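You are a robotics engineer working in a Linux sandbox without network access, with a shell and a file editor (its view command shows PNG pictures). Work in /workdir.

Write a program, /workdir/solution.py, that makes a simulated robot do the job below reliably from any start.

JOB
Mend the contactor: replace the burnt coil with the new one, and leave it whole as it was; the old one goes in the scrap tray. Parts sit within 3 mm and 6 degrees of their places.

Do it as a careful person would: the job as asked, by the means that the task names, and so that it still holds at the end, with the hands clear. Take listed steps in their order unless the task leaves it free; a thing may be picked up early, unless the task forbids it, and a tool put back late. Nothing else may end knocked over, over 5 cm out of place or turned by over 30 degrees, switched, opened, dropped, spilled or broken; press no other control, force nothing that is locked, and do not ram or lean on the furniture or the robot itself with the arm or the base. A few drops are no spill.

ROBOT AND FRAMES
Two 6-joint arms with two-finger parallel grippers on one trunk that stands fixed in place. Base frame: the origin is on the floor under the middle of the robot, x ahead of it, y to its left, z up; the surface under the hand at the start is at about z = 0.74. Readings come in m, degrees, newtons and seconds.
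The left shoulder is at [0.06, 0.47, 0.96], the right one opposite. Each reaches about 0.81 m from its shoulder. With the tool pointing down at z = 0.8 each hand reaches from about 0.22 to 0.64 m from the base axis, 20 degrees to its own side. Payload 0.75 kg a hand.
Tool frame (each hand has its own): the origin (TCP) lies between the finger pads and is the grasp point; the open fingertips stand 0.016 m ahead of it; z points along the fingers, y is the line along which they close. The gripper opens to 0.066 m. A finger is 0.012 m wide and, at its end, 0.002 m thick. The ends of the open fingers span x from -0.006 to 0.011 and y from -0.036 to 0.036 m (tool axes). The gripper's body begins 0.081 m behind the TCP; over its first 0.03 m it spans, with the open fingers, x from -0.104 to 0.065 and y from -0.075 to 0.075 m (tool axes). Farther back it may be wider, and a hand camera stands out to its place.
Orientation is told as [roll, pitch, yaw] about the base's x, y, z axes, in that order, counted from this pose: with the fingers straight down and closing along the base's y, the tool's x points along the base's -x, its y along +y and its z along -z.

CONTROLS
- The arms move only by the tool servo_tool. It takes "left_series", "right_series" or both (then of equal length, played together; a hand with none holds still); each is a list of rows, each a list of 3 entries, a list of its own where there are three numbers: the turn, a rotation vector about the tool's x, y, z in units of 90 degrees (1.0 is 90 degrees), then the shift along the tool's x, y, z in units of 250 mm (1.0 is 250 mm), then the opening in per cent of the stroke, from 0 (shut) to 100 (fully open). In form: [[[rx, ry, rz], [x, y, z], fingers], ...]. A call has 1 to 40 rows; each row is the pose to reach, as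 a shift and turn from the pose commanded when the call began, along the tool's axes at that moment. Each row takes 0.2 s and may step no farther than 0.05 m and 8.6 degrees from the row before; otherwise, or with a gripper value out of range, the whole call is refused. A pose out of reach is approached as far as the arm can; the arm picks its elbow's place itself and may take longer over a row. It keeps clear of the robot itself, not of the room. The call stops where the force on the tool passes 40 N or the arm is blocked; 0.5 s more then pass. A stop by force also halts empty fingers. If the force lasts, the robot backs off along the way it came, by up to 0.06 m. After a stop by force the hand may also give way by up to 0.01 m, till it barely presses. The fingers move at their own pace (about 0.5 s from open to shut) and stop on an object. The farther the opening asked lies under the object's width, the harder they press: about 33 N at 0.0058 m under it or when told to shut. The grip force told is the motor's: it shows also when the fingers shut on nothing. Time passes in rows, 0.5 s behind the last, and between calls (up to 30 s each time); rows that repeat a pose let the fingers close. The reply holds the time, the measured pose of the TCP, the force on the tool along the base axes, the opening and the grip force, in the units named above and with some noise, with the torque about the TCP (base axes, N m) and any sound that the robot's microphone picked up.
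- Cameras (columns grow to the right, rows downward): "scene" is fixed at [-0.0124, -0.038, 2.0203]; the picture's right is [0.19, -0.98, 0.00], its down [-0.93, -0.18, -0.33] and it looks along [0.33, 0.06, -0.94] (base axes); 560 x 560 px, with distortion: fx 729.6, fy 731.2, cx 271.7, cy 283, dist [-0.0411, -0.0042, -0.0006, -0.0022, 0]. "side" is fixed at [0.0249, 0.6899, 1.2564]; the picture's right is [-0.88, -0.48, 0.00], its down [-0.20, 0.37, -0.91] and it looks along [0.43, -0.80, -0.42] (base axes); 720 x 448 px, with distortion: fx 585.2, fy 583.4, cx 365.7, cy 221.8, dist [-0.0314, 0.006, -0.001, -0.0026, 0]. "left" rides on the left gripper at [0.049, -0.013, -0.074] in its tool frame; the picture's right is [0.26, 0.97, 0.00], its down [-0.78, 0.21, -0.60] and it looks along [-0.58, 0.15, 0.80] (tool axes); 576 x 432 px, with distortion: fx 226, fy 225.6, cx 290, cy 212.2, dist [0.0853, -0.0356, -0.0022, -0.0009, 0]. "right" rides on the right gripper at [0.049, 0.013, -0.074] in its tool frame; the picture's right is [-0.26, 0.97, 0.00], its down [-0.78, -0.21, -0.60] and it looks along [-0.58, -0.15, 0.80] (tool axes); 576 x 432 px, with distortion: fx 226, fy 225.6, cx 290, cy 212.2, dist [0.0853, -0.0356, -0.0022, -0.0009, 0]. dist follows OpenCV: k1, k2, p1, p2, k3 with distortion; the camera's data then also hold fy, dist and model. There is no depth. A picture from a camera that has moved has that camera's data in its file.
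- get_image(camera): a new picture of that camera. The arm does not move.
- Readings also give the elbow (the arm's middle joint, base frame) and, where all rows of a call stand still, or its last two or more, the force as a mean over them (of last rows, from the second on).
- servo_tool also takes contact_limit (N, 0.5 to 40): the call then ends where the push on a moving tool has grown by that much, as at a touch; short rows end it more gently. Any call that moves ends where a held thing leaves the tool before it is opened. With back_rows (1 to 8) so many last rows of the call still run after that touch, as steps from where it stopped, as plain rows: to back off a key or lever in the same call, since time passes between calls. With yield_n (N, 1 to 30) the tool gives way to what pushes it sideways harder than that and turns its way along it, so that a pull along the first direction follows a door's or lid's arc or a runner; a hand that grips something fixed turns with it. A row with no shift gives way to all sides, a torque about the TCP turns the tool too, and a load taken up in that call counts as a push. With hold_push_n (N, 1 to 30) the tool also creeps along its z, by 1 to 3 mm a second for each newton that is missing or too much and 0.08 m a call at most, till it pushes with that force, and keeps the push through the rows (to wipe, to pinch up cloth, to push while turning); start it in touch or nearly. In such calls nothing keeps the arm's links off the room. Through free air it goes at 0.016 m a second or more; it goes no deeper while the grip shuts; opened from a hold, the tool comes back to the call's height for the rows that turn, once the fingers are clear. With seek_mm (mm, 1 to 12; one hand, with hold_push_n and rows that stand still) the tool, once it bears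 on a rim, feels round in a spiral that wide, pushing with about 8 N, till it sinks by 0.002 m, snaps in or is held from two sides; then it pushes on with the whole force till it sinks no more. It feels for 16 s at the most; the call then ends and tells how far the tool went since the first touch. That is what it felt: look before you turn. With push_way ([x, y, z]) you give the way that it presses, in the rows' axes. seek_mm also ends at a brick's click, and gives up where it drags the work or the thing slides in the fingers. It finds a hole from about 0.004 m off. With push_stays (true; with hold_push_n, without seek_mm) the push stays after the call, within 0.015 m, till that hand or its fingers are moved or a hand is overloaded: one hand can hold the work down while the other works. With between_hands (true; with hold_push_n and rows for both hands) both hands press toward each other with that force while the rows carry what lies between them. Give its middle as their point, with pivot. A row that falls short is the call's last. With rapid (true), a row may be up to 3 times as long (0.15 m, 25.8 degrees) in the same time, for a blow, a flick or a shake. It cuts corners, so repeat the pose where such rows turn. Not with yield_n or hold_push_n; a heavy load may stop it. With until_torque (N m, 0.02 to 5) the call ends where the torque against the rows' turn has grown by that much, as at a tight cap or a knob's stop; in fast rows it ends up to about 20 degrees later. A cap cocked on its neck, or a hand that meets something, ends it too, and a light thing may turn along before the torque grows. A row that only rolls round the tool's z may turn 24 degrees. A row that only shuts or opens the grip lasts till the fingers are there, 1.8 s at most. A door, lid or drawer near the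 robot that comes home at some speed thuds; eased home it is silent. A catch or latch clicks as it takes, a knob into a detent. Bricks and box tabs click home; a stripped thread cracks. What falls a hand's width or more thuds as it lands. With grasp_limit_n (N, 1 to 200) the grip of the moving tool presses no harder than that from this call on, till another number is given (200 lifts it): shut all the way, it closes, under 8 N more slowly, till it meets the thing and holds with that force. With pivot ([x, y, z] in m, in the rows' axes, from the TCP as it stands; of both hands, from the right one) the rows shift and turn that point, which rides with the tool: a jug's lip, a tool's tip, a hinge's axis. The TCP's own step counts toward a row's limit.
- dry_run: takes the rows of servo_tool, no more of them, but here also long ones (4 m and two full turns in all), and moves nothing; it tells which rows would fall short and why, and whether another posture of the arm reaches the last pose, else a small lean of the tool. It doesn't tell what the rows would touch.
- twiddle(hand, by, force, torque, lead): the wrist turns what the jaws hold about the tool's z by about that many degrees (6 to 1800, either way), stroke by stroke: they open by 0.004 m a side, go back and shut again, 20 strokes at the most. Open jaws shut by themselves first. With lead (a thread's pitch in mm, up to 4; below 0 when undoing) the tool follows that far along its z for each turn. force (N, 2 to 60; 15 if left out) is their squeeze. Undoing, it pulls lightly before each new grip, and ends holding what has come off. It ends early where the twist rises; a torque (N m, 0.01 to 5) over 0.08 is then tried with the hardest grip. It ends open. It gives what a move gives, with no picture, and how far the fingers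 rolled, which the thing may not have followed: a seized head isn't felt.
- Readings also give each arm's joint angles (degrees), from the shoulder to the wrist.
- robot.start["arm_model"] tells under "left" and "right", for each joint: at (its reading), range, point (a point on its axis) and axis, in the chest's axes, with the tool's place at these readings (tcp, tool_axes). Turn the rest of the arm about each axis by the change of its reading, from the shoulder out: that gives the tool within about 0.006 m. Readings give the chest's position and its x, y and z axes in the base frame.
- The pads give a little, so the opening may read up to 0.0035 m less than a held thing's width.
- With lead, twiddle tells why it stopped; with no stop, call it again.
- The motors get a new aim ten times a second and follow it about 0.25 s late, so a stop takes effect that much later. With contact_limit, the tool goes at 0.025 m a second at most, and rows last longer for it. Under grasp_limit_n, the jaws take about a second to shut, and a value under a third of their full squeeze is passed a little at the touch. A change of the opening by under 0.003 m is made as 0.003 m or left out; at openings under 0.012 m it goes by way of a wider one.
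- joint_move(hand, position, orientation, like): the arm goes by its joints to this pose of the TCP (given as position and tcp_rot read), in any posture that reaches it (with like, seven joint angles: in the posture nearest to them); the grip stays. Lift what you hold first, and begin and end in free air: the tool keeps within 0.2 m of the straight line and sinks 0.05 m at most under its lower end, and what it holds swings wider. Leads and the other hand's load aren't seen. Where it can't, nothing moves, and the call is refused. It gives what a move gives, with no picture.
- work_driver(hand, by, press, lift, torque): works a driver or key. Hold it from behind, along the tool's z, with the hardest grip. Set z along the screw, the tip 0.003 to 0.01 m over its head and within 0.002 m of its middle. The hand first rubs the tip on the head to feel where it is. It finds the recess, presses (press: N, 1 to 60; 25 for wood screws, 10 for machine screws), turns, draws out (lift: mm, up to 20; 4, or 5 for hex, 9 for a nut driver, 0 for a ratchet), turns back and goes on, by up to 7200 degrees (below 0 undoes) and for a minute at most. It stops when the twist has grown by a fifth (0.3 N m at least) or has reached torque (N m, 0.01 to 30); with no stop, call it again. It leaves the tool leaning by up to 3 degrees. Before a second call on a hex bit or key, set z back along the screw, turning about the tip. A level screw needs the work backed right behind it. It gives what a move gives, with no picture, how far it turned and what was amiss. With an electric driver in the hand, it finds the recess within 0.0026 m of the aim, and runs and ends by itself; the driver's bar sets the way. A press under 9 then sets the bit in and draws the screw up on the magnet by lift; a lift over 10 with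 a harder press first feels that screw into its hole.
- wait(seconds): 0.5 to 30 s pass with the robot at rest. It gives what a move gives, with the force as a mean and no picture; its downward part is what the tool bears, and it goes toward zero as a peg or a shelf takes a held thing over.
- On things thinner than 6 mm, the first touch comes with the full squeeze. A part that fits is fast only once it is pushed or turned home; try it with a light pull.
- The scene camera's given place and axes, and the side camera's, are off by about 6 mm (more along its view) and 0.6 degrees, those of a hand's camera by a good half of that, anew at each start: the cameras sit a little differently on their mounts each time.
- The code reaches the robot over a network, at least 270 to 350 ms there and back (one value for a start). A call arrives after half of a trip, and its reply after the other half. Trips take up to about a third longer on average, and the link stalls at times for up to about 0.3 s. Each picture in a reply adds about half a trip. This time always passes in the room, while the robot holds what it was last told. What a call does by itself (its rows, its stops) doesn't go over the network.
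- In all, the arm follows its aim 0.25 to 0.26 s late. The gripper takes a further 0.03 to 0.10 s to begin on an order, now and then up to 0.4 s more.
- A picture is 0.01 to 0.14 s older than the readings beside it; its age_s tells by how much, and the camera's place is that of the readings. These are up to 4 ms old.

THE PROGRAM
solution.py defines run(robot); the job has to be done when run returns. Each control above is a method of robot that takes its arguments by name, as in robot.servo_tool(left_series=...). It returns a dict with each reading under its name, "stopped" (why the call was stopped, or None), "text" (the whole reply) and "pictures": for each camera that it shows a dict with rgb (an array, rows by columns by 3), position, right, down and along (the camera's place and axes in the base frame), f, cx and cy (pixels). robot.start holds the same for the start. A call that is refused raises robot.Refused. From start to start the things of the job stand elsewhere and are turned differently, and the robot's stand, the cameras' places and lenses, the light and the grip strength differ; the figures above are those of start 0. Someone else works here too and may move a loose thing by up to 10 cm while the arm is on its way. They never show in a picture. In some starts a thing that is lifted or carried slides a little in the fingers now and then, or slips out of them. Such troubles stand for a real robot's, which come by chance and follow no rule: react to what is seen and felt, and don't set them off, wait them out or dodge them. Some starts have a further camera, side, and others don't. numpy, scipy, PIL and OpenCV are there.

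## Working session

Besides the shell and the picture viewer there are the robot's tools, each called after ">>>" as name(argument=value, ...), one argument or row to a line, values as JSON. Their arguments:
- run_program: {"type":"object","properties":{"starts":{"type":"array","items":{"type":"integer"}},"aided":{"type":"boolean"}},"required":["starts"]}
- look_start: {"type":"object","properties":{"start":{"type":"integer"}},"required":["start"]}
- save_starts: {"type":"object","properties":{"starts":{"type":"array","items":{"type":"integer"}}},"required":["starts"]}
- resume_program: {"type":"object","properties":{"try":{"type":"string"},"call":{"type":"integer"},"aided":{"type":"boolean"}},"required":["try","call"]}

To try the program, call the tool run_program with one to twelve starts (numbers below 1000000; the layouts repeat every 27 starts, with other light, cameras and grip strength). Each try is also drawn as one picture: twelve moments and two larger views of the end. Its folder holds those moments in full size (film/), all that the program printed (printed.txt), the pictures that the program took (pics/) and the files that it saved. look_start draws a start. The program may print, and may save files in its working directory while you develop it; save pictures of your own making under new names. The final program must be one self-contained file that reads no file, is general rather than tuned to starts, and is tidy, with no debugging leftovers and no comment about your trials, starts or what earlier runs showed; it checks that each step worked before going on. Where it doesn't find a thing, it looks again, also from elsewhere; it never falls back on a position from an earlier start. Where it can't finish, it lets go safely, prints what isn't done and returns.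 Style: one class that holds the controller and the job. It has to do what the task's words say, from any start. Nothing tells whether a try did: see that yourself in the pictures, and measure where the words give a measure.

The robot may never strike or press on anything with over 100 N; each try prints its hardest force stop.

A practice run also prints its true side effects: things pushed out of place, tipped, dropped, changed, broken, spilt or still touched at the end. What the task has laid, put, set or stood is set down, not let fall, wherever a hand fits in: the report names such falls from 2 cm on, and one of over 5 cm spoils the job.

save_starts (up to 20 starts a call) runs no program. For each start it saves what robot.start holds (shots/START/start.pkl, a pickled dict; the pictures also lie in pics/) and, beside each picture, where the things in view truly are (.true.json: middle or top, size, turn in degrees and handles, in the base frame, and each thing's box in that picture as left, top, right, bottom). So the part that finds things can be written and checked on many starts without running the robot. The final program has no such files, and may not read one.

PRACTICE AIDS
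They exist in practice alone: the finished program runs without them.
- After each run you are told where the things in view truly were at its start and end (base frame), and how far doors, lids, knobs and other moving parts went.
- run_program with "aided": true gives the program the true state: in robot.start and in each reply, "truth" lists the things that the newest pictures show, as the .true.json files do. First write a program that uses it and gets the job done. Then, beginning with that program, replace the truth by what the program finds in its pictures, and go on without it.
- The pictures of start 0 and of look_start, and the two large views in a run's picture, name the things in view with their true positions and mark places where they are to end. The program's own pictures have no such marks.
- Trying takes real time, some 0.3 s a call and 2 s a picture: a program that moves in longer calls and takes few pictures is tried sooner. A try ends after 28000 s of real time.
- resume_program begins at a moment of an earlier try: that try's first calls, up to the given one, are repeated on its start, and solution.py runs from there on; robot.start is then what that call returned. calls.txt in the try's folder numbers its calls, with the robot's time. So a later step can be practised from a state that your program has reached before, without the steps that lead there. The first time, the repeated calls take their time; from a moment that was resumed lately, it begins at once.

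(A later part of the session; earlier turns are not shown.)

View /workdir/runs/060_start232/film.png

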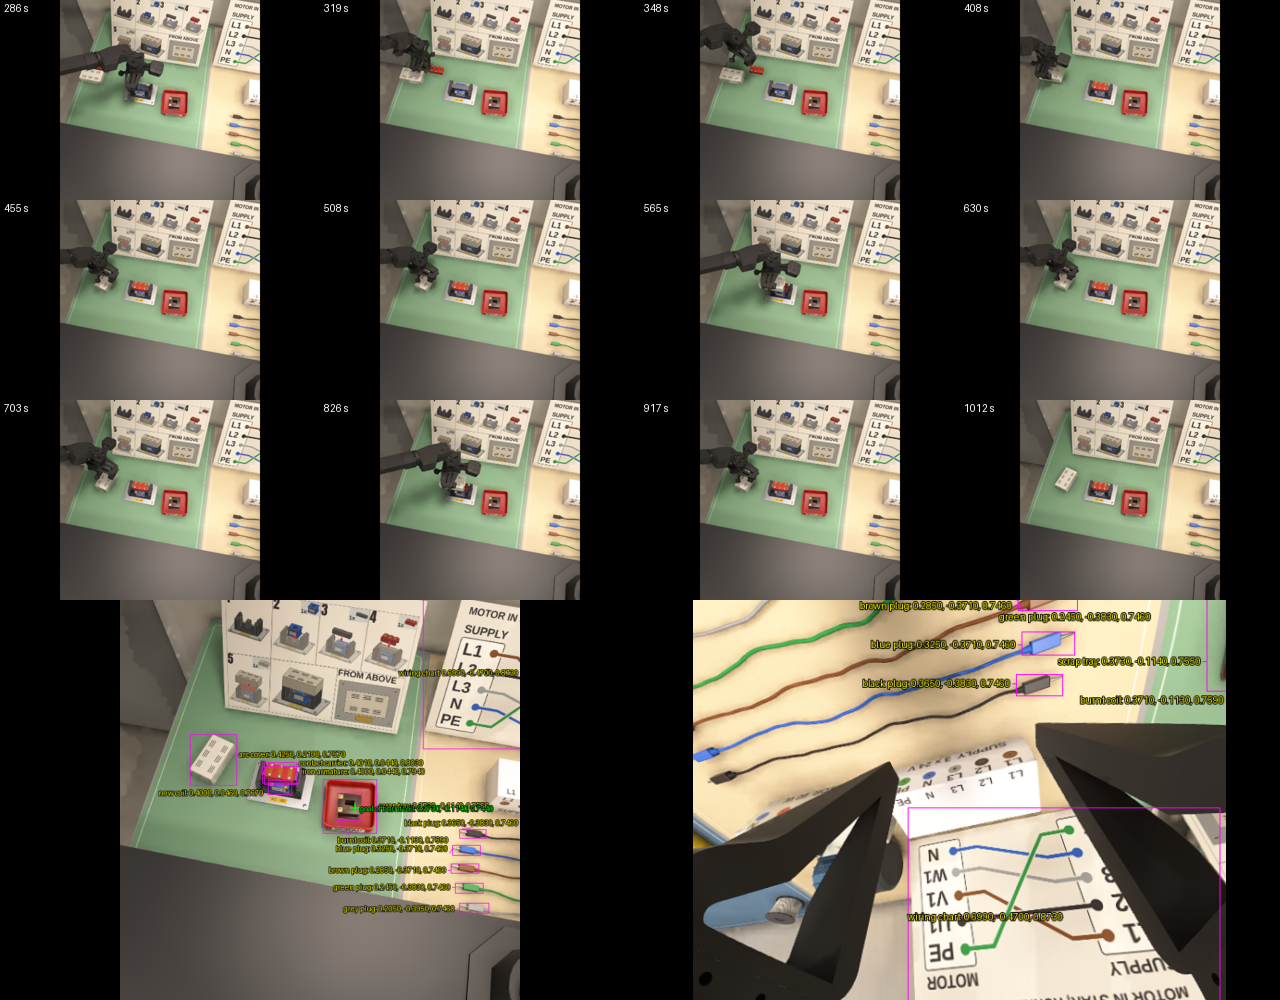

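```bash
cd /workdir; grep -v 'mount' runs/060_start232/log.txt | awk '/t=408 p14/{f=1} f' | cut -c1-190 | head -22; grep -v 'mount\|^     mv' runs/060_start232/log.txt | awk '/t=458 grip/{f=1} f' | cut -c1-190 | head -18; echo; grep -v 'mount\|^     mv' runs/058_start232/log.txt | awk '/t=435 grip/{f=1} f' | grep "base" | cut -c1-190 | head -8; cat dev/pf.py; python3 dev/pf.py 060_start232 15 16 22 23
```

```text
  t=408 p14 grip moved [-1.99  0.12 -0.36] [-0.27 -0.28 -0.46]
     mv t=413 travel n=13 z=117.5 e=[ 0.07 -0.49 -0.61] want=[-23.05   9.17 -32.16   3.34  19.52 -26.4 ] miss=[-0.05  0.12 -0.09  0.06 -0.05 -0.4 ] F=[2.2, -3.0, 5.0]
   fit p15 ['cover'] s=0.57 n=744 u=0.2 d=[-0.02  0.    0.01] r=[-0.01 -0.01 -0.01]
   fit p15 ['cover'] s=0.56 n=742 u=1.2 d=[ 0.01  1.66 -0.07] r=[ 0.25 -0.3  -0.06]
   fit p15 ['cover'] s=0.55 n=738 u=0.5 d=[-0.02  2.13 -0.03] r=[ 0.51 -0.01 -0.01]
   fit p15 ['cover'] s=0.53 n=747 u=0.5 d=[-0.03  0.7   0.02] r=[-0.18 -0.08 -0.  ]
   fit p15 ['base', 'new coil', 'armature', 'carrier'] s=0.14 n=335 u=2.9 d=[-6.46  1.2   0.88] r=[0.36 1.39 0.26]
   fit p15 ['base', 'new coil', 'armature', 'carrier'] s=0.16 n=299 u=3.2 d=[13.16 -5.1  -3.38] r=[-1.01 -1.9  -0.28]
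   fit p15 ['base', 'new coil', 'armature', 'carrier'] s=0.35 n=104 u=0.7 d=[ 4.81 -2.44 -2.64] r=[-0.41  0.22  0.41]
Trouble: the contactor is not where it was expected.
     mv t=423 glide n=4 z=144.8 e=[ 1.43 -0.67  0.36] want=[ 0.   -2.09 -2.24  0.1   4.33 -0.26] miss=[ 0.07 -0.03  0.01 -0.01 -0.41 -0.04] F=[0.5, 0.8, -10.3]
   fit p16 ['cover'] s=0.57 n=741 u=0.1 d=[-0.  0.  0.] r=[-0. -0.  0.]
   fit p16 ['cover'] s=0.57 n=742 u=0.2 d=[0.01 0.03 0.03] r=[-0.12 -0.07 -0.03]
   fit p16 ['cover'] s=0.57 n=743 u=0.1 d=[-0.    0.05  0.04] r=[-0.15 -0.   -0.  ]
   fit p16 ['cover'] s=0.57 n=743 u=0.2 d=[ 0.01 -0.04 -0.01] r=[-0.03 -0.09 -0.04]
     mv t=429 travel n=14 z=44.7 e=[0.04 1.47 0.39] want=[ 13.36  -3.95  30.23   4.19 -26.96 -62.46] miss=[ 0.12 -0.18  0.27  0.13 -0.14 -0.34] F=[3.1, -3.1, 5.2]
   fit p17 ['cover'] s=0.57 n=755 u=0.3 d=[0.01 0.02 0.02] r=[ 0.01 -0.    0.01]
   fit p17 ['cover'] s=0.57 n=752 u=0.4 d=[ 0.22  0.02 -0.03] r=[0.24 0.11 0.06]
   fit p17 ['cover'] s=0.57 n=755 u=0.1 d=[-0.12  0.04  0.07] r=[0.03 0.11 0.01]
   fit p17 ['cover'] s=0.57 n=753 u=0.3 d=[ 0.15  0.02 -0.07] r=[0.18 0.   0.04]
     mv t=431 nudge n=1 z=40.6 e=[-1.7   1.95 -0.39] want=[ 0.    0.5   0.   -0.53 -0.66  0.79] miss=[ 0.07 -0.01  0.08  0.02  0.57  0.11] F=[-5.7, 2.9, 5.1]
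     mv t=432 nudge n=1 z=36.3 e=[-1.11  1.22 -0.84] want=[ 0.    0.48  0.   -0.22 -1.18  0.  ] miss=[ 0.05  0.11 -0.02  0.    0.41  0.3 ] F=[-5.4, 3.7, 5.5]
  t=458 grip 55.2 F=[3.3, -3.8, 4.4] skew=[ 0.47 -0.67  0.04] off=[-10.93  10.81   4.07] bias=[ 2.96  0.25 -0.17 -4.94  1.92 -0.02]
   fit p21 ['cover'] s=0.55 n=753 u=0.5 d=[-0.01 -0.03  0.  ] r=[ 0.01 -0.02  0.02]
   fit p21 ['cover'] s=0.57 n=757 u=0.9 d=[-1.03  0.24  0.06] r=[ 0.02 -0.42  0.07]
   fit p21 ['cover'] s=0.55 n=761 u=0.4 d=[-0.72  0.17  0.05] r=[-0.15 -0.6  -0.01]
   fit p21 ['cover'] s=0.57 n=758 u=0.2 d=[-0.09  0.01  0.02] r=[0.12 0.07 0.04]
   fit p22 ['cover'] s=0.58 n=747 u=0.1 d=[-0.01  0.01  0.01] r=[-0.01 -0.   -0.  ]
   fit p22 ['cover'] s=0.53 n=748 u=0.5 d=[-0.02  0.59  0.03] r=[-0.18  0.03 -0.05]
   fit p22 ['cover'] s=0.57 n=745 u=0.2 d=[-0.01  0.66  0.07] r=[-0.18 -0.   -0.  ]
   fit p22 ['cover'] s=0.54 n=751 u=0.3 d=[-0.02 -0.02 -0.04] r=[-0.15  0.08 -0.07]
   fit p22 ['base', 'new coil', 'armature', 'carrier'] s=0.14 n=326 u=3.1 d=[-6.8  -0.72  1.23] r=[0.09 1.54 0.42]
   fit p22 ['base', 'new coil', 'armature', 'carrier'] s=0.15 n=300 u=3.1 d=[12.21 -6.56 -3.91] r=[-1.44 -2.22 -0.42]
   fit p22 ['base', 'new coil', 'armature', 'carrier'] s=0.32 n=101 u=0.8 d=[-6.71 -3.57 -2.9 ] r=[-0.49  1.44  0.25]
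Trouble: the contactor is not where it was expected.
   fit p23 ['cover'] s=0.57 n=743 u=0.1 d=[-0.    0.01  0.01] r=[-0.01 -0.    0.  ]
   fit p23 ['cover'] s=0.57 n=745 u=0.3 d=[0.   0.17 0.03] r=[-0.21 -0.01  0.01]
   fit p23 ['cover'] s=0.57 n=748 u=0.1 d=[-0.    0.24  0.09] r=[-0.35 -0.    0.  ]
   fit p23 ['cover'] s=0.57 n=747 u=0.3 d=[-0.01 -0.4   0.  ] r=[-0.07  0.02 -0.02]
   fit p24 ['cover'] s=0.56 n=762 u=0.1 d=[-0.    0.01 -0.  ] r=[ 0.  0. -0.]

   fit p21 ['base', 'new coil', 'armature', 'carrier'] s=0.80 n=352 u=0.7 d=[-0.13 -0.34  0.5 ] r=[ 0.24 -0.02  0.36]
   fit p22 ['base', 'new coil', 'armature', 'carrier'] s=0.77 n=320 u=0.4 d=[ 0.35 -0.12  0.28] r=[-0.06 -0.19  0.13]
   fit p23 ['base', 'new coil', 'armature', 'carrier'] s=0.76 n=309 u=0.8 d=[ 0.1   0.78 -0.81] r=[ 0.12 -0.04 -0.08]
   fit p24 ['base', 'new coil', 'armature', 'carrier'] s=0.77 n=327 u=0.3 d=[ 0.02 -0.12  0.01] r=[ 0.07  0.03 -0.14]
   fit p25 ['base', 'new coil', 'armature', 'carrier'] s=0.79 n=331 u=0.4 d=[-0.43 -0.63  0.3 ] r=[-0.16  0.1  -0.01]
exec(open('/workdir/dev/rec.py').read())
R=Rec(sys.argv[1]); ims=[]
for p in sys.argv[2:]:
    p,k=(p.split(':')+['-1'])[:2]
    f=R.fits_of(int(p))[int(k)]; v=R.view(f); ims.append(crop(v,f['found']['poses'],f['fixed'],450,pad=25)); n=list(f['found']['poses'])[0]
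    print(p,round(f['found']['score'],2),middle_of(n,f['found']['poses'][n])*1000,f['found']['poses'][n][2,:3],len(f['guesses']))
mont(ims,4,'/workdir/pics/m.png')
15 0.35 [419.5   32.74 766.36] [-0.   -0.01  1.  ] 9
16 0.57 [393.65  55.69 871.56] [ 0.01 -0.01  1.  ] 1
22 0.32 [407.98  31.61 766.1 ] [-0.03 -0.01  1.  ] 9
23 0.57 [388.63  56.63 869.13] [-0.01  0.    1.  ] 1
```

View /workdir/pics/m.png

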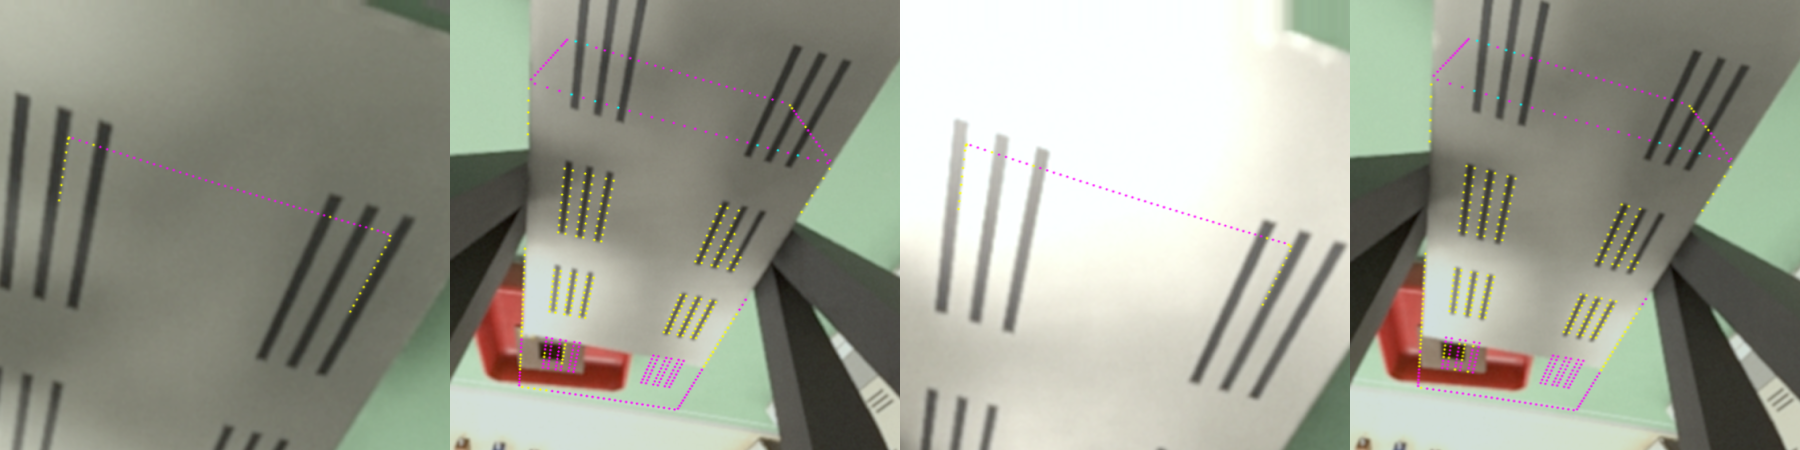

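```bash
cd /workdir; wc -l src/*.py; cat src/d_job.py | sed -n 1,420p
```

```text
  180 src/a_geometry.py
  298 src/b_vision.py
  236 src/c_hand.py
  928 src/d_job.py
 1642 total
# ---------------------------------------------------------------- the job

STEPS = (("cover", "aside"), ("carrier", "aside"), ("armature", "aside"), ("burnt coil", "tray"),
         ("new coil", "seat"), ("armature", "seat"), ("carrier", "seat"), ("cover", "seat"))
FAIR_FIT, GOOD_FIT, SURE_FIT, CLEAR_FIT, FINE_FIT = 0.35, 0.45, 0.55, 0.62, 0.75  # shares of edges seen
LEAST_SIZE = 130  # pixels of edge without which a thing sought from close by is not believed
SLACK = 11 * MM  # by which the fingers open wider than a part where there is little room
TOUCH = 13  # an upward force, in newtons, that the joints' friction does not explain
PATIENCE = 900  # seconds after which a step is not tried again
TRUNK_REACH, TRUNK_HEIGHT = 0.195, 0.11  # the hands keep off the robot by so much, ahead and above
SWEEP = [np.array([x, y, TABLE]) for y in (0.1, 0.25, -0.05, 0.4, -0.2) for x in (0.33, 0.48)]
# A part that is hard to get at may be taken with the hand canted toward either finger.
CANTS = about(FINGERTIP, np.outer([0, -16, 16], [DEG, 0, 0])) @ shift(np.outer([0, -3, -3], MM * UP))
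# A motor leads its joint by the friction, and by a sag that grows with the lever of the hand's
# weight (first row turning down, second row up). A joint at rest sticks, then slips by a least step.
FRICTION = np.array([0.13, 0.35, 0.39, 0.16, 0.22, 0.17]) * DEG
SAG = np.array([[0, 4.0, 0.8, 2.2, 3.6, 0], [0, 0.95, 0.8, 2.2, 3.6, 0]]) * DEG
SLIP = np.array([0.14, 0.2, 0.45, 0.2, 0.28, 0.25]) * DEG
JOINT_SETS = np.array(list(np.ndindex((2,) * 6)))[1:]
# Errors of the tool that count alike: about x, y, z and along x, y, z.
LEEWAY = np.array([0.9 * DEG, 0.9 * DEG, 0.6 * DEG, 0.5 * MM, 0.5 * MM, 1.8 * MM])


class Mender:
    """Drives both arms through the job. A step that goes wrong raises an error and is redone."""

    def __init__(self, robot):
        self.robot, self.reading = robot, robot.start
        self.arms = [self.new_arm(side) for side in ("left", "right")]
        self.things = {}  # the poses of the things that are not in a hand
        self.lost = {}  # where things were that went astray and have not been picked up since
        self.misses = dict.fromkeys(BODIES, 0)  # how often running each part could not be picked up
        self.latched, self.mishaps = True, 0  # mishaps counts those not yet cleared up
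        self.mat = np.ones(MAP_SHAPE, bool)
        self.backdrop = np.full(MAP_SHAPE, TABLE + 0.1, np.float32)

    def new_arm(self, side):
        """An arm's measures and state.

        aim holds the motors' angles and trim what has been learnt about their leads. bias corrects
        the joints' readings, and skew and offset what is left of the tool's error. A fix is a pair
        of joint angles and the tool's pose as seen at them; bearings are the fixes by the contactor.
        mount is the camera's pose, and grip that of the held part, in the tool's axes.
        """
        start = self.robot.start
        model = start["arm_model"][side]
        chain = np.array([model["point"][1], model["point"][3], model["point"][5], model["tcp"]])
        arm = SimpleNamespace(
            side=side, lengths=norm(np.diff(chain, axis=0)),
            shoulder=start["chest position"] + chain[0] @ np.array(start["chest axes"]),
            trim=np.zeros((2, 6)), bias=np.zeros(6), skew=np.eye(4), offset=np.zeros(3),
            fixed_at=None, fixes=[], bearings=[], mount=None, mount_score=-1.0,
            parked=False, opening=STROKE, holds=None, grip=None)
        arm.angles = joints_read(arm, start)
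        arm.aim = self.resting_aim(arm)
        return arm

    # ------------------------------------------------------------ moving

    def width(self, arm):
        return self.reading[arm.side + "_grip_width"]

    def push(self, arm):
        """The upward force on the tool."""
        return self.reading[arm.side + "_wrist_force"][2]

    def tool(self, arm, angles=None):
        """The tool's true pose: that of the joints, corrected by what the camera last saw."""
        read = tool_for(arm, (arm.angles if angles is None else angles) + arm.bias)
        true = arm.skew @ read
        true[..., :3, 3] = read[..., :3, 3] + arm.offset
        return true

    def held(self, arm):
        """The pose of the held part."""
        return self.tool(arm) @ arm.grip

    def joints(self, arm, tools):
        """The joint angles at which the tool truly has these poses."""
        read = inverse(arm.skew) @ tools
        read[..., :3, 3] = tools[..., :3, 3] - arm.offset
        return joints_for(arm, read) - arm.bias

    def swung(self, arm, tool, rise):
        """The pose to which the shoulder alone brings the tool when it lifts it by that much."""
        angles = self.joints(arm, tool)
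        return self.tool(arm, angles + np.eye(6)[1] * rise / rates(arm, angles)[5, 1])

    def leads(self, arm, angles):
        """By how much each motor has to lead its joint to turn it down (first row) or up."""
        return np.outer([-1, 1], FRICTION) + SAG * rates(arm, angles)[5] + arm.trim

    def resting_aim(self, arm):
        return arm.angles + self.leads(arm, arm.angles).mean(0)

    def reckon_aim(self, arm):
        """After a mishap, take the motors' aim to be one at which free joints would rest as they do."""
        arm.aim = arm.angles + np.clip(arm.aim - arm.angles, *self.leads(arm, arm.angles))

    def command(self, arm, aims):
        """Send the motors through these joint angles, in rows that servo_tool accepts."""
        path = [arm.aim]
        for aim in aims:
            a, b = tool_for(arm, np.array([path[-1], aim]))
            rows = int(max(norm(b[:3, 3] - a[:3, 3]) / 0.04, angle_between(a, b) / (7 * DEG))) + 1
            path += list(np.linspace(path[-1], aim, rows + 1)[1:])
        for first in range(1, len(path), 40):
            aims = np.array(path[first:first + 40])
            rows = [[(rotvec_of(step) / (np.pi / 2)).tolist(), (step[:3, 3] / 0.25).tolist(),
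                     float(100 * arm.opening / STROKE)]
                    for step in inverse(tool_for(arm, arm.aim)) @ tool_for(arm, aims)]
            self.reading = self.robot.servo_tool(**{arm.side + "_series": rows})
            arm.angles, arm.aim, arm.parked = joints_read(arm, self.reading), aims[-1], False
            self.check_move(arm)

    def check_move(self, arm):
        """Listen for the cover's latch, and raise an error if the move stopped or lost its load."""
        self.latched |= "snap" in self.reading.get("heard", "")
        trouble = self.reading["stopped"]
        if trouble:
            arm.trim[:] = 0
            arm.aim = self.resting_aim(arm)
        elif "out of reach" in self.reading["text"]:
            trouble = "a pose is out of reach"
            self.reckon_aim(arm)
        if arm.holds and self.width(arm) < width_in(arm.holds, inverse(arm.grip)) - 8 * MM:
            name, arm.holds = arm.holds, None
            self.things[name] = self.held(arm)
            self.lose(name, "left the fingers")
        if trouble:
            raise RuntimeError(trouble)

    def follow(self, arm, path, free=True):
        """Move through joint angles with each motor leading, and learn from where the joints stop."""
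        there, since, way, aims = arm.angles, arm.angles, np.zeros(6), [arm.aim]
        for angles in path:
            turning = np.sign(angles - there) * (np.abs(angles - there) > SLIP / 3)
            since = np.where(turning * (turning != way), there, since)
            way, there = np.where(turning, turning, way), np.where(turning, angles, there)
            down, up = self.leads(arm, angles)
            aims.append(np.where(turning, angles + np.where(turning > 0, up, down), aims[-1]))
        self.command(arm, aims[1:])
        asked, short = np.abs(there - since), there - arm.angles
        telling = (asked > 0.9 * SLIP) & (free | (short * way < 0.4 * asked))
        sides = np.array([way < 0, way > 0]) | (asked > 5 * DEG)
        arm.trim += 0.45 * np.clip(short, -DEG, DEG) * telling * sides
        drift = arm.trim.mean(0) - np.clip(arm.trim.mean(0), -0.6 * DEG, 0.6 * DEG)
        arm.aim, arm.trim = arm.aim - drift, np.clip(arm.trim - drift, -1.2 * DEG, 1.2 * DEG)

    def glide(self, arm, goal, stride=10 * MM, free=True):
        """Move the tool in a straight line; free tells that nothing should be in its way."""
        self.follow(arm, self.joints(arm, line_between(self.tool(arm), goal, stride)), free)

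    def errors(self, arm, goal):
        """What each joint does at the fingertips or the held part, and what is wanted, in leeways."""
        point = arm.grip[:3, 3] if arm.holds else FINGERTIP
        effects = rates(arm, arm.angles, point) / LEEWAY[:, None]
        return effects, effects @ (self.joints(arm, goal) - arm.angles)

    def nudge(self, arm, goal, free=True):
        """Make a short move with only those joints that are worth unsticking."""
        effects, wanted = self.errors(arm, goal)
        steps = np.linalg.pinv(effects * JOINT_SETS[:, None]) @ wanted
        steps = JOINT_SETS * np.sign(steps) * np.maximum(np.abs(steps), SLIP)
        reversing = steps * (arm.aim - self.resting_aim(arm)) < 0
        scatter = JOINT_SETS * SLIP * norm(effects.T) * np.where(reversing, 0.7, 0.5)
        best = np.argmin(np.hypot(norm(steps @ effects.T - wanted), norm(scatter)))
        self.follow(arm, [arm.angles + steps[best]], free)

    def settle(self, arm, goal, leeways, tries=5):
        """Bring the tool within so many leeways of the goal; True if something bears it up."""
        if np.abs(self.errors(arm, goal)[1]).max() > 8:
            self.glide(arm, goal)
        for _ in range(tries):
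            if self.push(arm) < TOUCH and np.abs(self.errors(arm, goal)[1]).max() > leeways:
                self.nudge(arm, goal)
        return self.push(arm) > TOUCH

    def descend(self, arm, goal, stride, way=UP):
        """Go down to the goal in short steps; True if something bears the tool up."""
        height = self.tool(arm)[2, 3] - goal[2, 3]
        for level in np.linspace(height, 0, int(max(height, 0) / stride) + 2)[1:]:
            self.nudge(arm, raised(goal, level, way), free=False)
            before, height = height, self.tool(arm)[2, 3] - goal[2, 3]
            push, stalled = self.push(arm), before - height < 0.4 * stride
            if push > TOUCH or stalled and height - level > (4 if push > 10.5 else 6) * MM:
                return True
        return False

    def relax(self, arm):
        """Stop pressing: aim each joint where it stands."""
        self.command(arm, [self.resting_aim(arm)])

    def set_fingers(self, arm, opening):
        arm.opening = min(opening, STROKE)
        self.command(arm, [arm.aim] * 2)

    def ground(self, margin, without=None):
        """Heights of everything on the table, each thing widened by the margin."""
        heights = [heights_of(name, at) for name, at in self.things.items() if name != without]
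        return widened(np.max(heights + [self.backdrop], 0), margin)

    def adopt_fix(self, arm, angles, true):
        """Correct the tool's pose so that it is the true one at these joint angles."""
        read, arm.fixed_at = tool_for(arm, angles + arm.bias), angles
        arm.skew, arm.offset = pose(rotvec_of(true @ inverse(read))), (true - read)[:3, 3]

    def recall_fix(self, arm, goal):
        """Correct the tool's pose as the camera did in the posture most like the goal's."""
        if arm.fixes:
            there, last = self.joints(arm, goal), (arm.fixed_at, self.tool(arm, arm.fixed_at))
            self.adopt_fix(arm, *min(arm.fixes + [last], key=lambda fix: np.abs(fix[0] - there).sum()))

    def travel(self, arm, goal):
        """Go to the goal, or as low over it as is safe, rising no more than the ground demands."""
        self.recall_fix(arm, goal)
        start, points = self.tool(arm), hand_points(self.width(arm))
        margin = 18 * MM if arm.fixed_at is not None else 35 * MM
        if arm.holds:
            points, margin = np.vstack([points, apply(arm.grip, BODIES[arm.holds].points[::3])]), 14 * MM
        first, last = self.joints(arm, np.array([start, goal]))
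        count = int(max(norm((goal - start)[:3, 3]) / 0.025, np.abs(last - first).max() / (6 * DEG)))
        part = np.linspace(0, 1, count + 2)[:, None]
        tools = self.tool(arm, first + part * (last - first))
        lift = margin - clearance(self.ground(14 * MM), tools, points)
        apart = 0.025 * np.maximum(np.abs(part - part.T) * (count + 1) - 1.5, 0)
        dip = min(count, 6) * 2.5 * MM  # in fast moves the joints trail unevenly
        heights = (tools[:, 2, 3] + lift + dip - 0.7 * apart).max(1)  # ramps lead up to each obstacle
        heights = np.minimum(np.maximum.accumulate(heights), np.maximum.accumulate(heights[::-1])[::-1])
        tools = raised(tools, np.maximum(heights - tools[:, 2, 3], 0))
        self.follow(arm, self.joints(arm, np.concatenate([
            line_between(start, tools[0], 12 * MM), tools[1:],
            line_between(tools[-1], raised(goal, max(lift[-1], 0)), 15 * MM)])))

    def park(self, arm):
        if not arm.parked:
            self.travel(arm, shift([*arm.shoulder[:2] + [0.27, 0], TABLE + 0.24]) @ turn("y", np.pi))
            arm.parked = True

    def make_way(self, arm):
        """Park the other arm."""
        self.park(self.arms[arm is self.arms[0]])

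    # ------------------------------------------------------------ looking

    def picture(self, camera):
        return self.robot.get_image(camera=camera)["pictures"][camera]

    def calibrate(self, arm, picture):
        """Find where the camera sits on the hand from the outline of the open fingers."""
        view = view_of(picture)
        view.camera = inverse(tool_for(arm, arm.angles)) @ view.camera
        found = best_match(view, [lambda change: finger_edges(view, self.width(arm), change)],
                           spread(view.camera, (0.3, 0.3, 0.3), (2, 2, 4.5)), 24)
        if found and found.score > arm.mount_score:
            arm.mount, arm.mount_score = inverse(found.correction) @ view.camera, found.score

    def hand_view(self, arm):
        """A new view from the hand's camera, with the fingers masked out."""
        picture = self.picture(arm.side)
        if arm.mount_score < 0.95 and self.width(arm) > 60 * MM:
            self.calibrate(arm, picture)
        tool = self.tool(arm)
        view = view_of(picture, tool @ arm.mount)
        for shape in (FINGER_BLADE, FINGER_KNUCKLE):
            for finger in both_fingers(shape, self.width(arm)):
                fill_hull(view.free, project(view, apply(tool, finger)), 0)
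        view.free = cv2.erode(view.free, np.ones((7, 7), np.uint8))
        return view

    def scene_view(self):
        self.withdraw()
        return view_of(self.picture("scene"))

    def doubt(self, arm, afresh=False):
        """How unsure the tool's pose is; that grows with the way gone since the camera fixed it."""
        tilt, place = 3.0, 11.0
        if arm.fixed_at is not None and not afresh:
            gone = np.abs(arm.angles - arm.fixed_at).sum() / DEG
            tilt, place = min(0.5 + 0.025 * gone, 2.5), min(1.2 + 0.07 * gone, 7.0)
        return spread(shift(self.tool(arm)[:3, 3]), [tilt] * 3, [place, place, min(place, 6)])

    def others(self, *names):
        """The poses of all things but these, with what the hands hold."""
        held = {arm.holds: self.held(arm) for arm in self.arms if arm.holds}
        return {name: at for name, at in {**self.things, **held}.items() if name not in names}

    def lose(self, name, reason):
        """Give up a thing's pose, so that it will be looked for again."""
        self.lost[name] = self.things.pop(name)
        raise RuntimeError(f"the {name} {reason}")

    def refix(self, arm, view, correction, bearing=False):
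        """Correct the tool's pose, and with it the view's; a bearing also tells the joints' biases."""
        fix, view.camera = (arm.angles, correction @ self.tool(arm)), correction @ view.camera
        if bearing:
            arm.bearings.append(fix)
            arm.bias = joint_biases(arm)
        if not arm.holds:
            arm.fixes.append(fix)
        self.adopt_fix(arm, *fix)
        for other in self.arms:
            if other.fixed_at is None:  # the offset is largely the scene camera's error, which both share
                other.offset = 0.7 * arm.offset * (1 - UP)

    def see_base(self, arm, view, without=None):
        """Fix the tool's pose by the contactor, which stands still; a poor fit widens the search."""
        whole = {name: at for name, at in self.things.items()
                 if name == "base" or name != without and self.is_seated(name)}
        around = [{name: shift([x, y, 0]) @ at for name, at in whole.items()}
                  for x, y in np.mgrid[-22:23:22, -22:23:22].reshape(2, -1).T * MM]
        fits, doubt = [], self.doubt(arm)
        for guesses, twists, tries in (([whole], doubt, 24), ([whole], 2 * doubt, 60),
                                       (around, self.doubt(arm, afresh=True), 12)):
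            found = fit(view, guesses, self.others(*whole), twists, tries)
            fits.append(found if found and found.size > LEAST_SIZE else None)
            found = best_of(fits, (0, 0.03, 0.1), GOOD_FIT)
            if found and found.score > CLEAR_FIT:
                break
        if not found:
            raise RuntimeError("the contactor is not where it was expected")
        bearing = found.score > CLEAR_FIT and norm((view.camera - whole["base"])[:3, 3]) < 0.27
        self.refix(arm, view, whole["base"] @ inverse(found.poses["base"]), bearing)

    def see_label(self, view):
        """Check by its label and the old coil's terminals which way round the contactor stands."""
        whole = self.others("tray", "new coil")
        ways = [{name: at @ turn("z", angle) for name, at in whole.items()} for angle in (0, np.pi)]
        self.things.update(likeliest(view, ways, self.others(*whole)))

    def see_terminals(self, view, name):
        """Check by its terminals which way round and up the new coil is."""
        if name == "new coil":
            ways = [{name: at} for at in self.things[name] @ COIL_LIKES]
            self.things.update(likeliest(view, ways, self.others(name)))

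    def see_loose(self, arm, view, name):
        """Look for a thing that lies on the table near its known place, and level the tool by it."""
        at, doubt = self.things[name], self.doubt(arm)
        if name == "armature":  # too slim to tell the tool's tilt or height
            doubt = doubt * np.array([0.05, 0.05, 1, 1.3, 1.3, 0.5])[:, None]
        twists = np.vstack([doubt, spread(shift(middle_of(name, at)), (0.1, 0.1, 4), (4, 4, 0.1))])
        guesses = at @ COIL_LIKES[:2 if "coil" in name and abs(at[2, 2]) > 0.9 else 1]
        found = fit(view, [{name: guess} for guess in guesses], self.others(name), twists, 30)
        if not found or found.score < (CLEAR_FIT if name == "cover" else GOOD_FIT):  # its slots repeat
            self.lose(name, "is not where it was expected")
        seen, up = found.poses[name], UP @ guesses[found.index][:3, :3]
        levelling = about(self.tool(arm)[:3, 3], np.cross(seen[:3, :3] @ up, UP))
        gap = middle_of(name, at) - middle_of(name, levelling @ seen)
        correction = shift(gap if arm.fixed_at is None and norm(gap) < 35 * MM else gap * UP) @ levelling
        self.refix(arm, view, correction)
        self.things[name] = correction @ seen
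        self.see_terminals(view, name)

    def see_grip(self, arm, view, margin=0.0):
        """Measure how the held part sits; a change has to fit better by the margin. False if unseen."""
        name, tool, others = arm.holds, self.tool(arm), self.others(arm.holds)
        at, pads = self.held(arm), tool @ shift(10 * MM * UP)
        same, near = spread(pads, [0.1] * 3, [0.1] * 3), spread(pads, (0.6, 0.8, 0.6), (1.5, 0.8, 1.5))
        slide = spread(pads, (0.1, 6, 0.1), (5, 0.05, 5))  # only along the pads can it go far
        kept, eased, slid = (fit(view, [{name: at}], others, twists, tries)
                             for twists, tries in ((same, 1), (near, 12), (slide, 40)))
        slid = slid and fit(view, [slid.poses], others, near, 6)
        found = best_of((kept, eased, slid), (0, margin, margin + 0.08), FAIR_FIT)
        if found:
            arm.grip = inverse(tool) @ found.poses[name]
            return True
        swings = about(pads[:3, 3], np.outer(np.arange(15, 360, 15) * DEG, tool[:3, 1])) @ at
        found = fit(view, [{name: swing} for swing in swings], others, np.vstack([near, slide]), 6)
        if found and found.score > GOOD_FIT:
            arm.grip = inverse(tool) @ found.poses[name]
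            raise RuntimeError(f"the {name} has swung round in the fingers")
        return False

    def fit_in_seat(self, view, name):
        twists = spread(self.seat_of(name), (0.1, 0.1, 0.6), (0.7, 0.7, 0.3))
        return fit(view, [{name: self.seat_of(name)}], self.others(name), twists, 6)

    def see_seated(self, arm, name):
        """Measure where a part lies that was put into the contactor, trusting that it sank home."""
        view, at = self.hand_view(arm), self.things[name]
        with suppress(RuntimeError):  # the part may hide it
            self.see_base(arm, view, without=name)
        free = fit(view, [{name: at}], self.others(name), spread(at, (4, 3, 1.5), (1.5, 1.5, 4)), 40)
        trust = 0.35 if name == "armature" else 0.22
        found = best_of([self.fit_in_seat(view, name), free], (0, trust), GOOD_FIT)
        if not found:
            self.lose(name, "can't be made out in the contactor")
        self.things[name] = found.poses[name]
        self.see_terminals(view, name)

    def see(self, arm, name):
        view = self.hand_view(arm)
        if not self.is_seated(name):
            self.see_loose(arm, view, name)
            return
        self.see_base(arm, view)
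        if name == "burnt coil":
            self.see_label(view)

    def search(self, view, name, doubt=np.zeros((0, 6)), faces=1):
        """Look all over a view for a thing on the mat or in the tray; its fits, the best first."""
        others, rests, fits = self.others(name), rests_of(name)[:faces, :24 // BODIES[name].symmetry], []
        colours = colour_map(view)
        places = sightings(view, colours, name, others, 3)
        if faces > 1 and "tray" in others:
            places.append(others["tray"][:3, 3] + TRAY_FLOOR * UP)
        for place in places:
            guesses = [{name: at} for at in shift(place) @ rests.reshape(-1, 4, 4)]
            if name == "base":
                for guess in guesses:
                    guess["cover"] = raised(guess[name], BODIES["cover"].seat)
            ray = place - view.camera[:3, 3]
            parallax = np.append(np.zeros(3), 0.5 * BODIES[name].half[2] * (ray / ray[2] - UP))
            twists = np.vstack([doubt, parallax, spread(shift(place), (0.1, 0.1, 5), (9, 9, 0.5))])
            found = fit(view, guesses, others, twists, 1)
            if found and wears_its_colours(view, colours, name, found.poses):
                guess = guesses[found.index][name]
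                found = fit(view, [found.poses], others, twists / 2, 20) or found
                slid = (middle_of(name, found.poses[name]) - middle_of(name, guess)) * (1 - UP)
```

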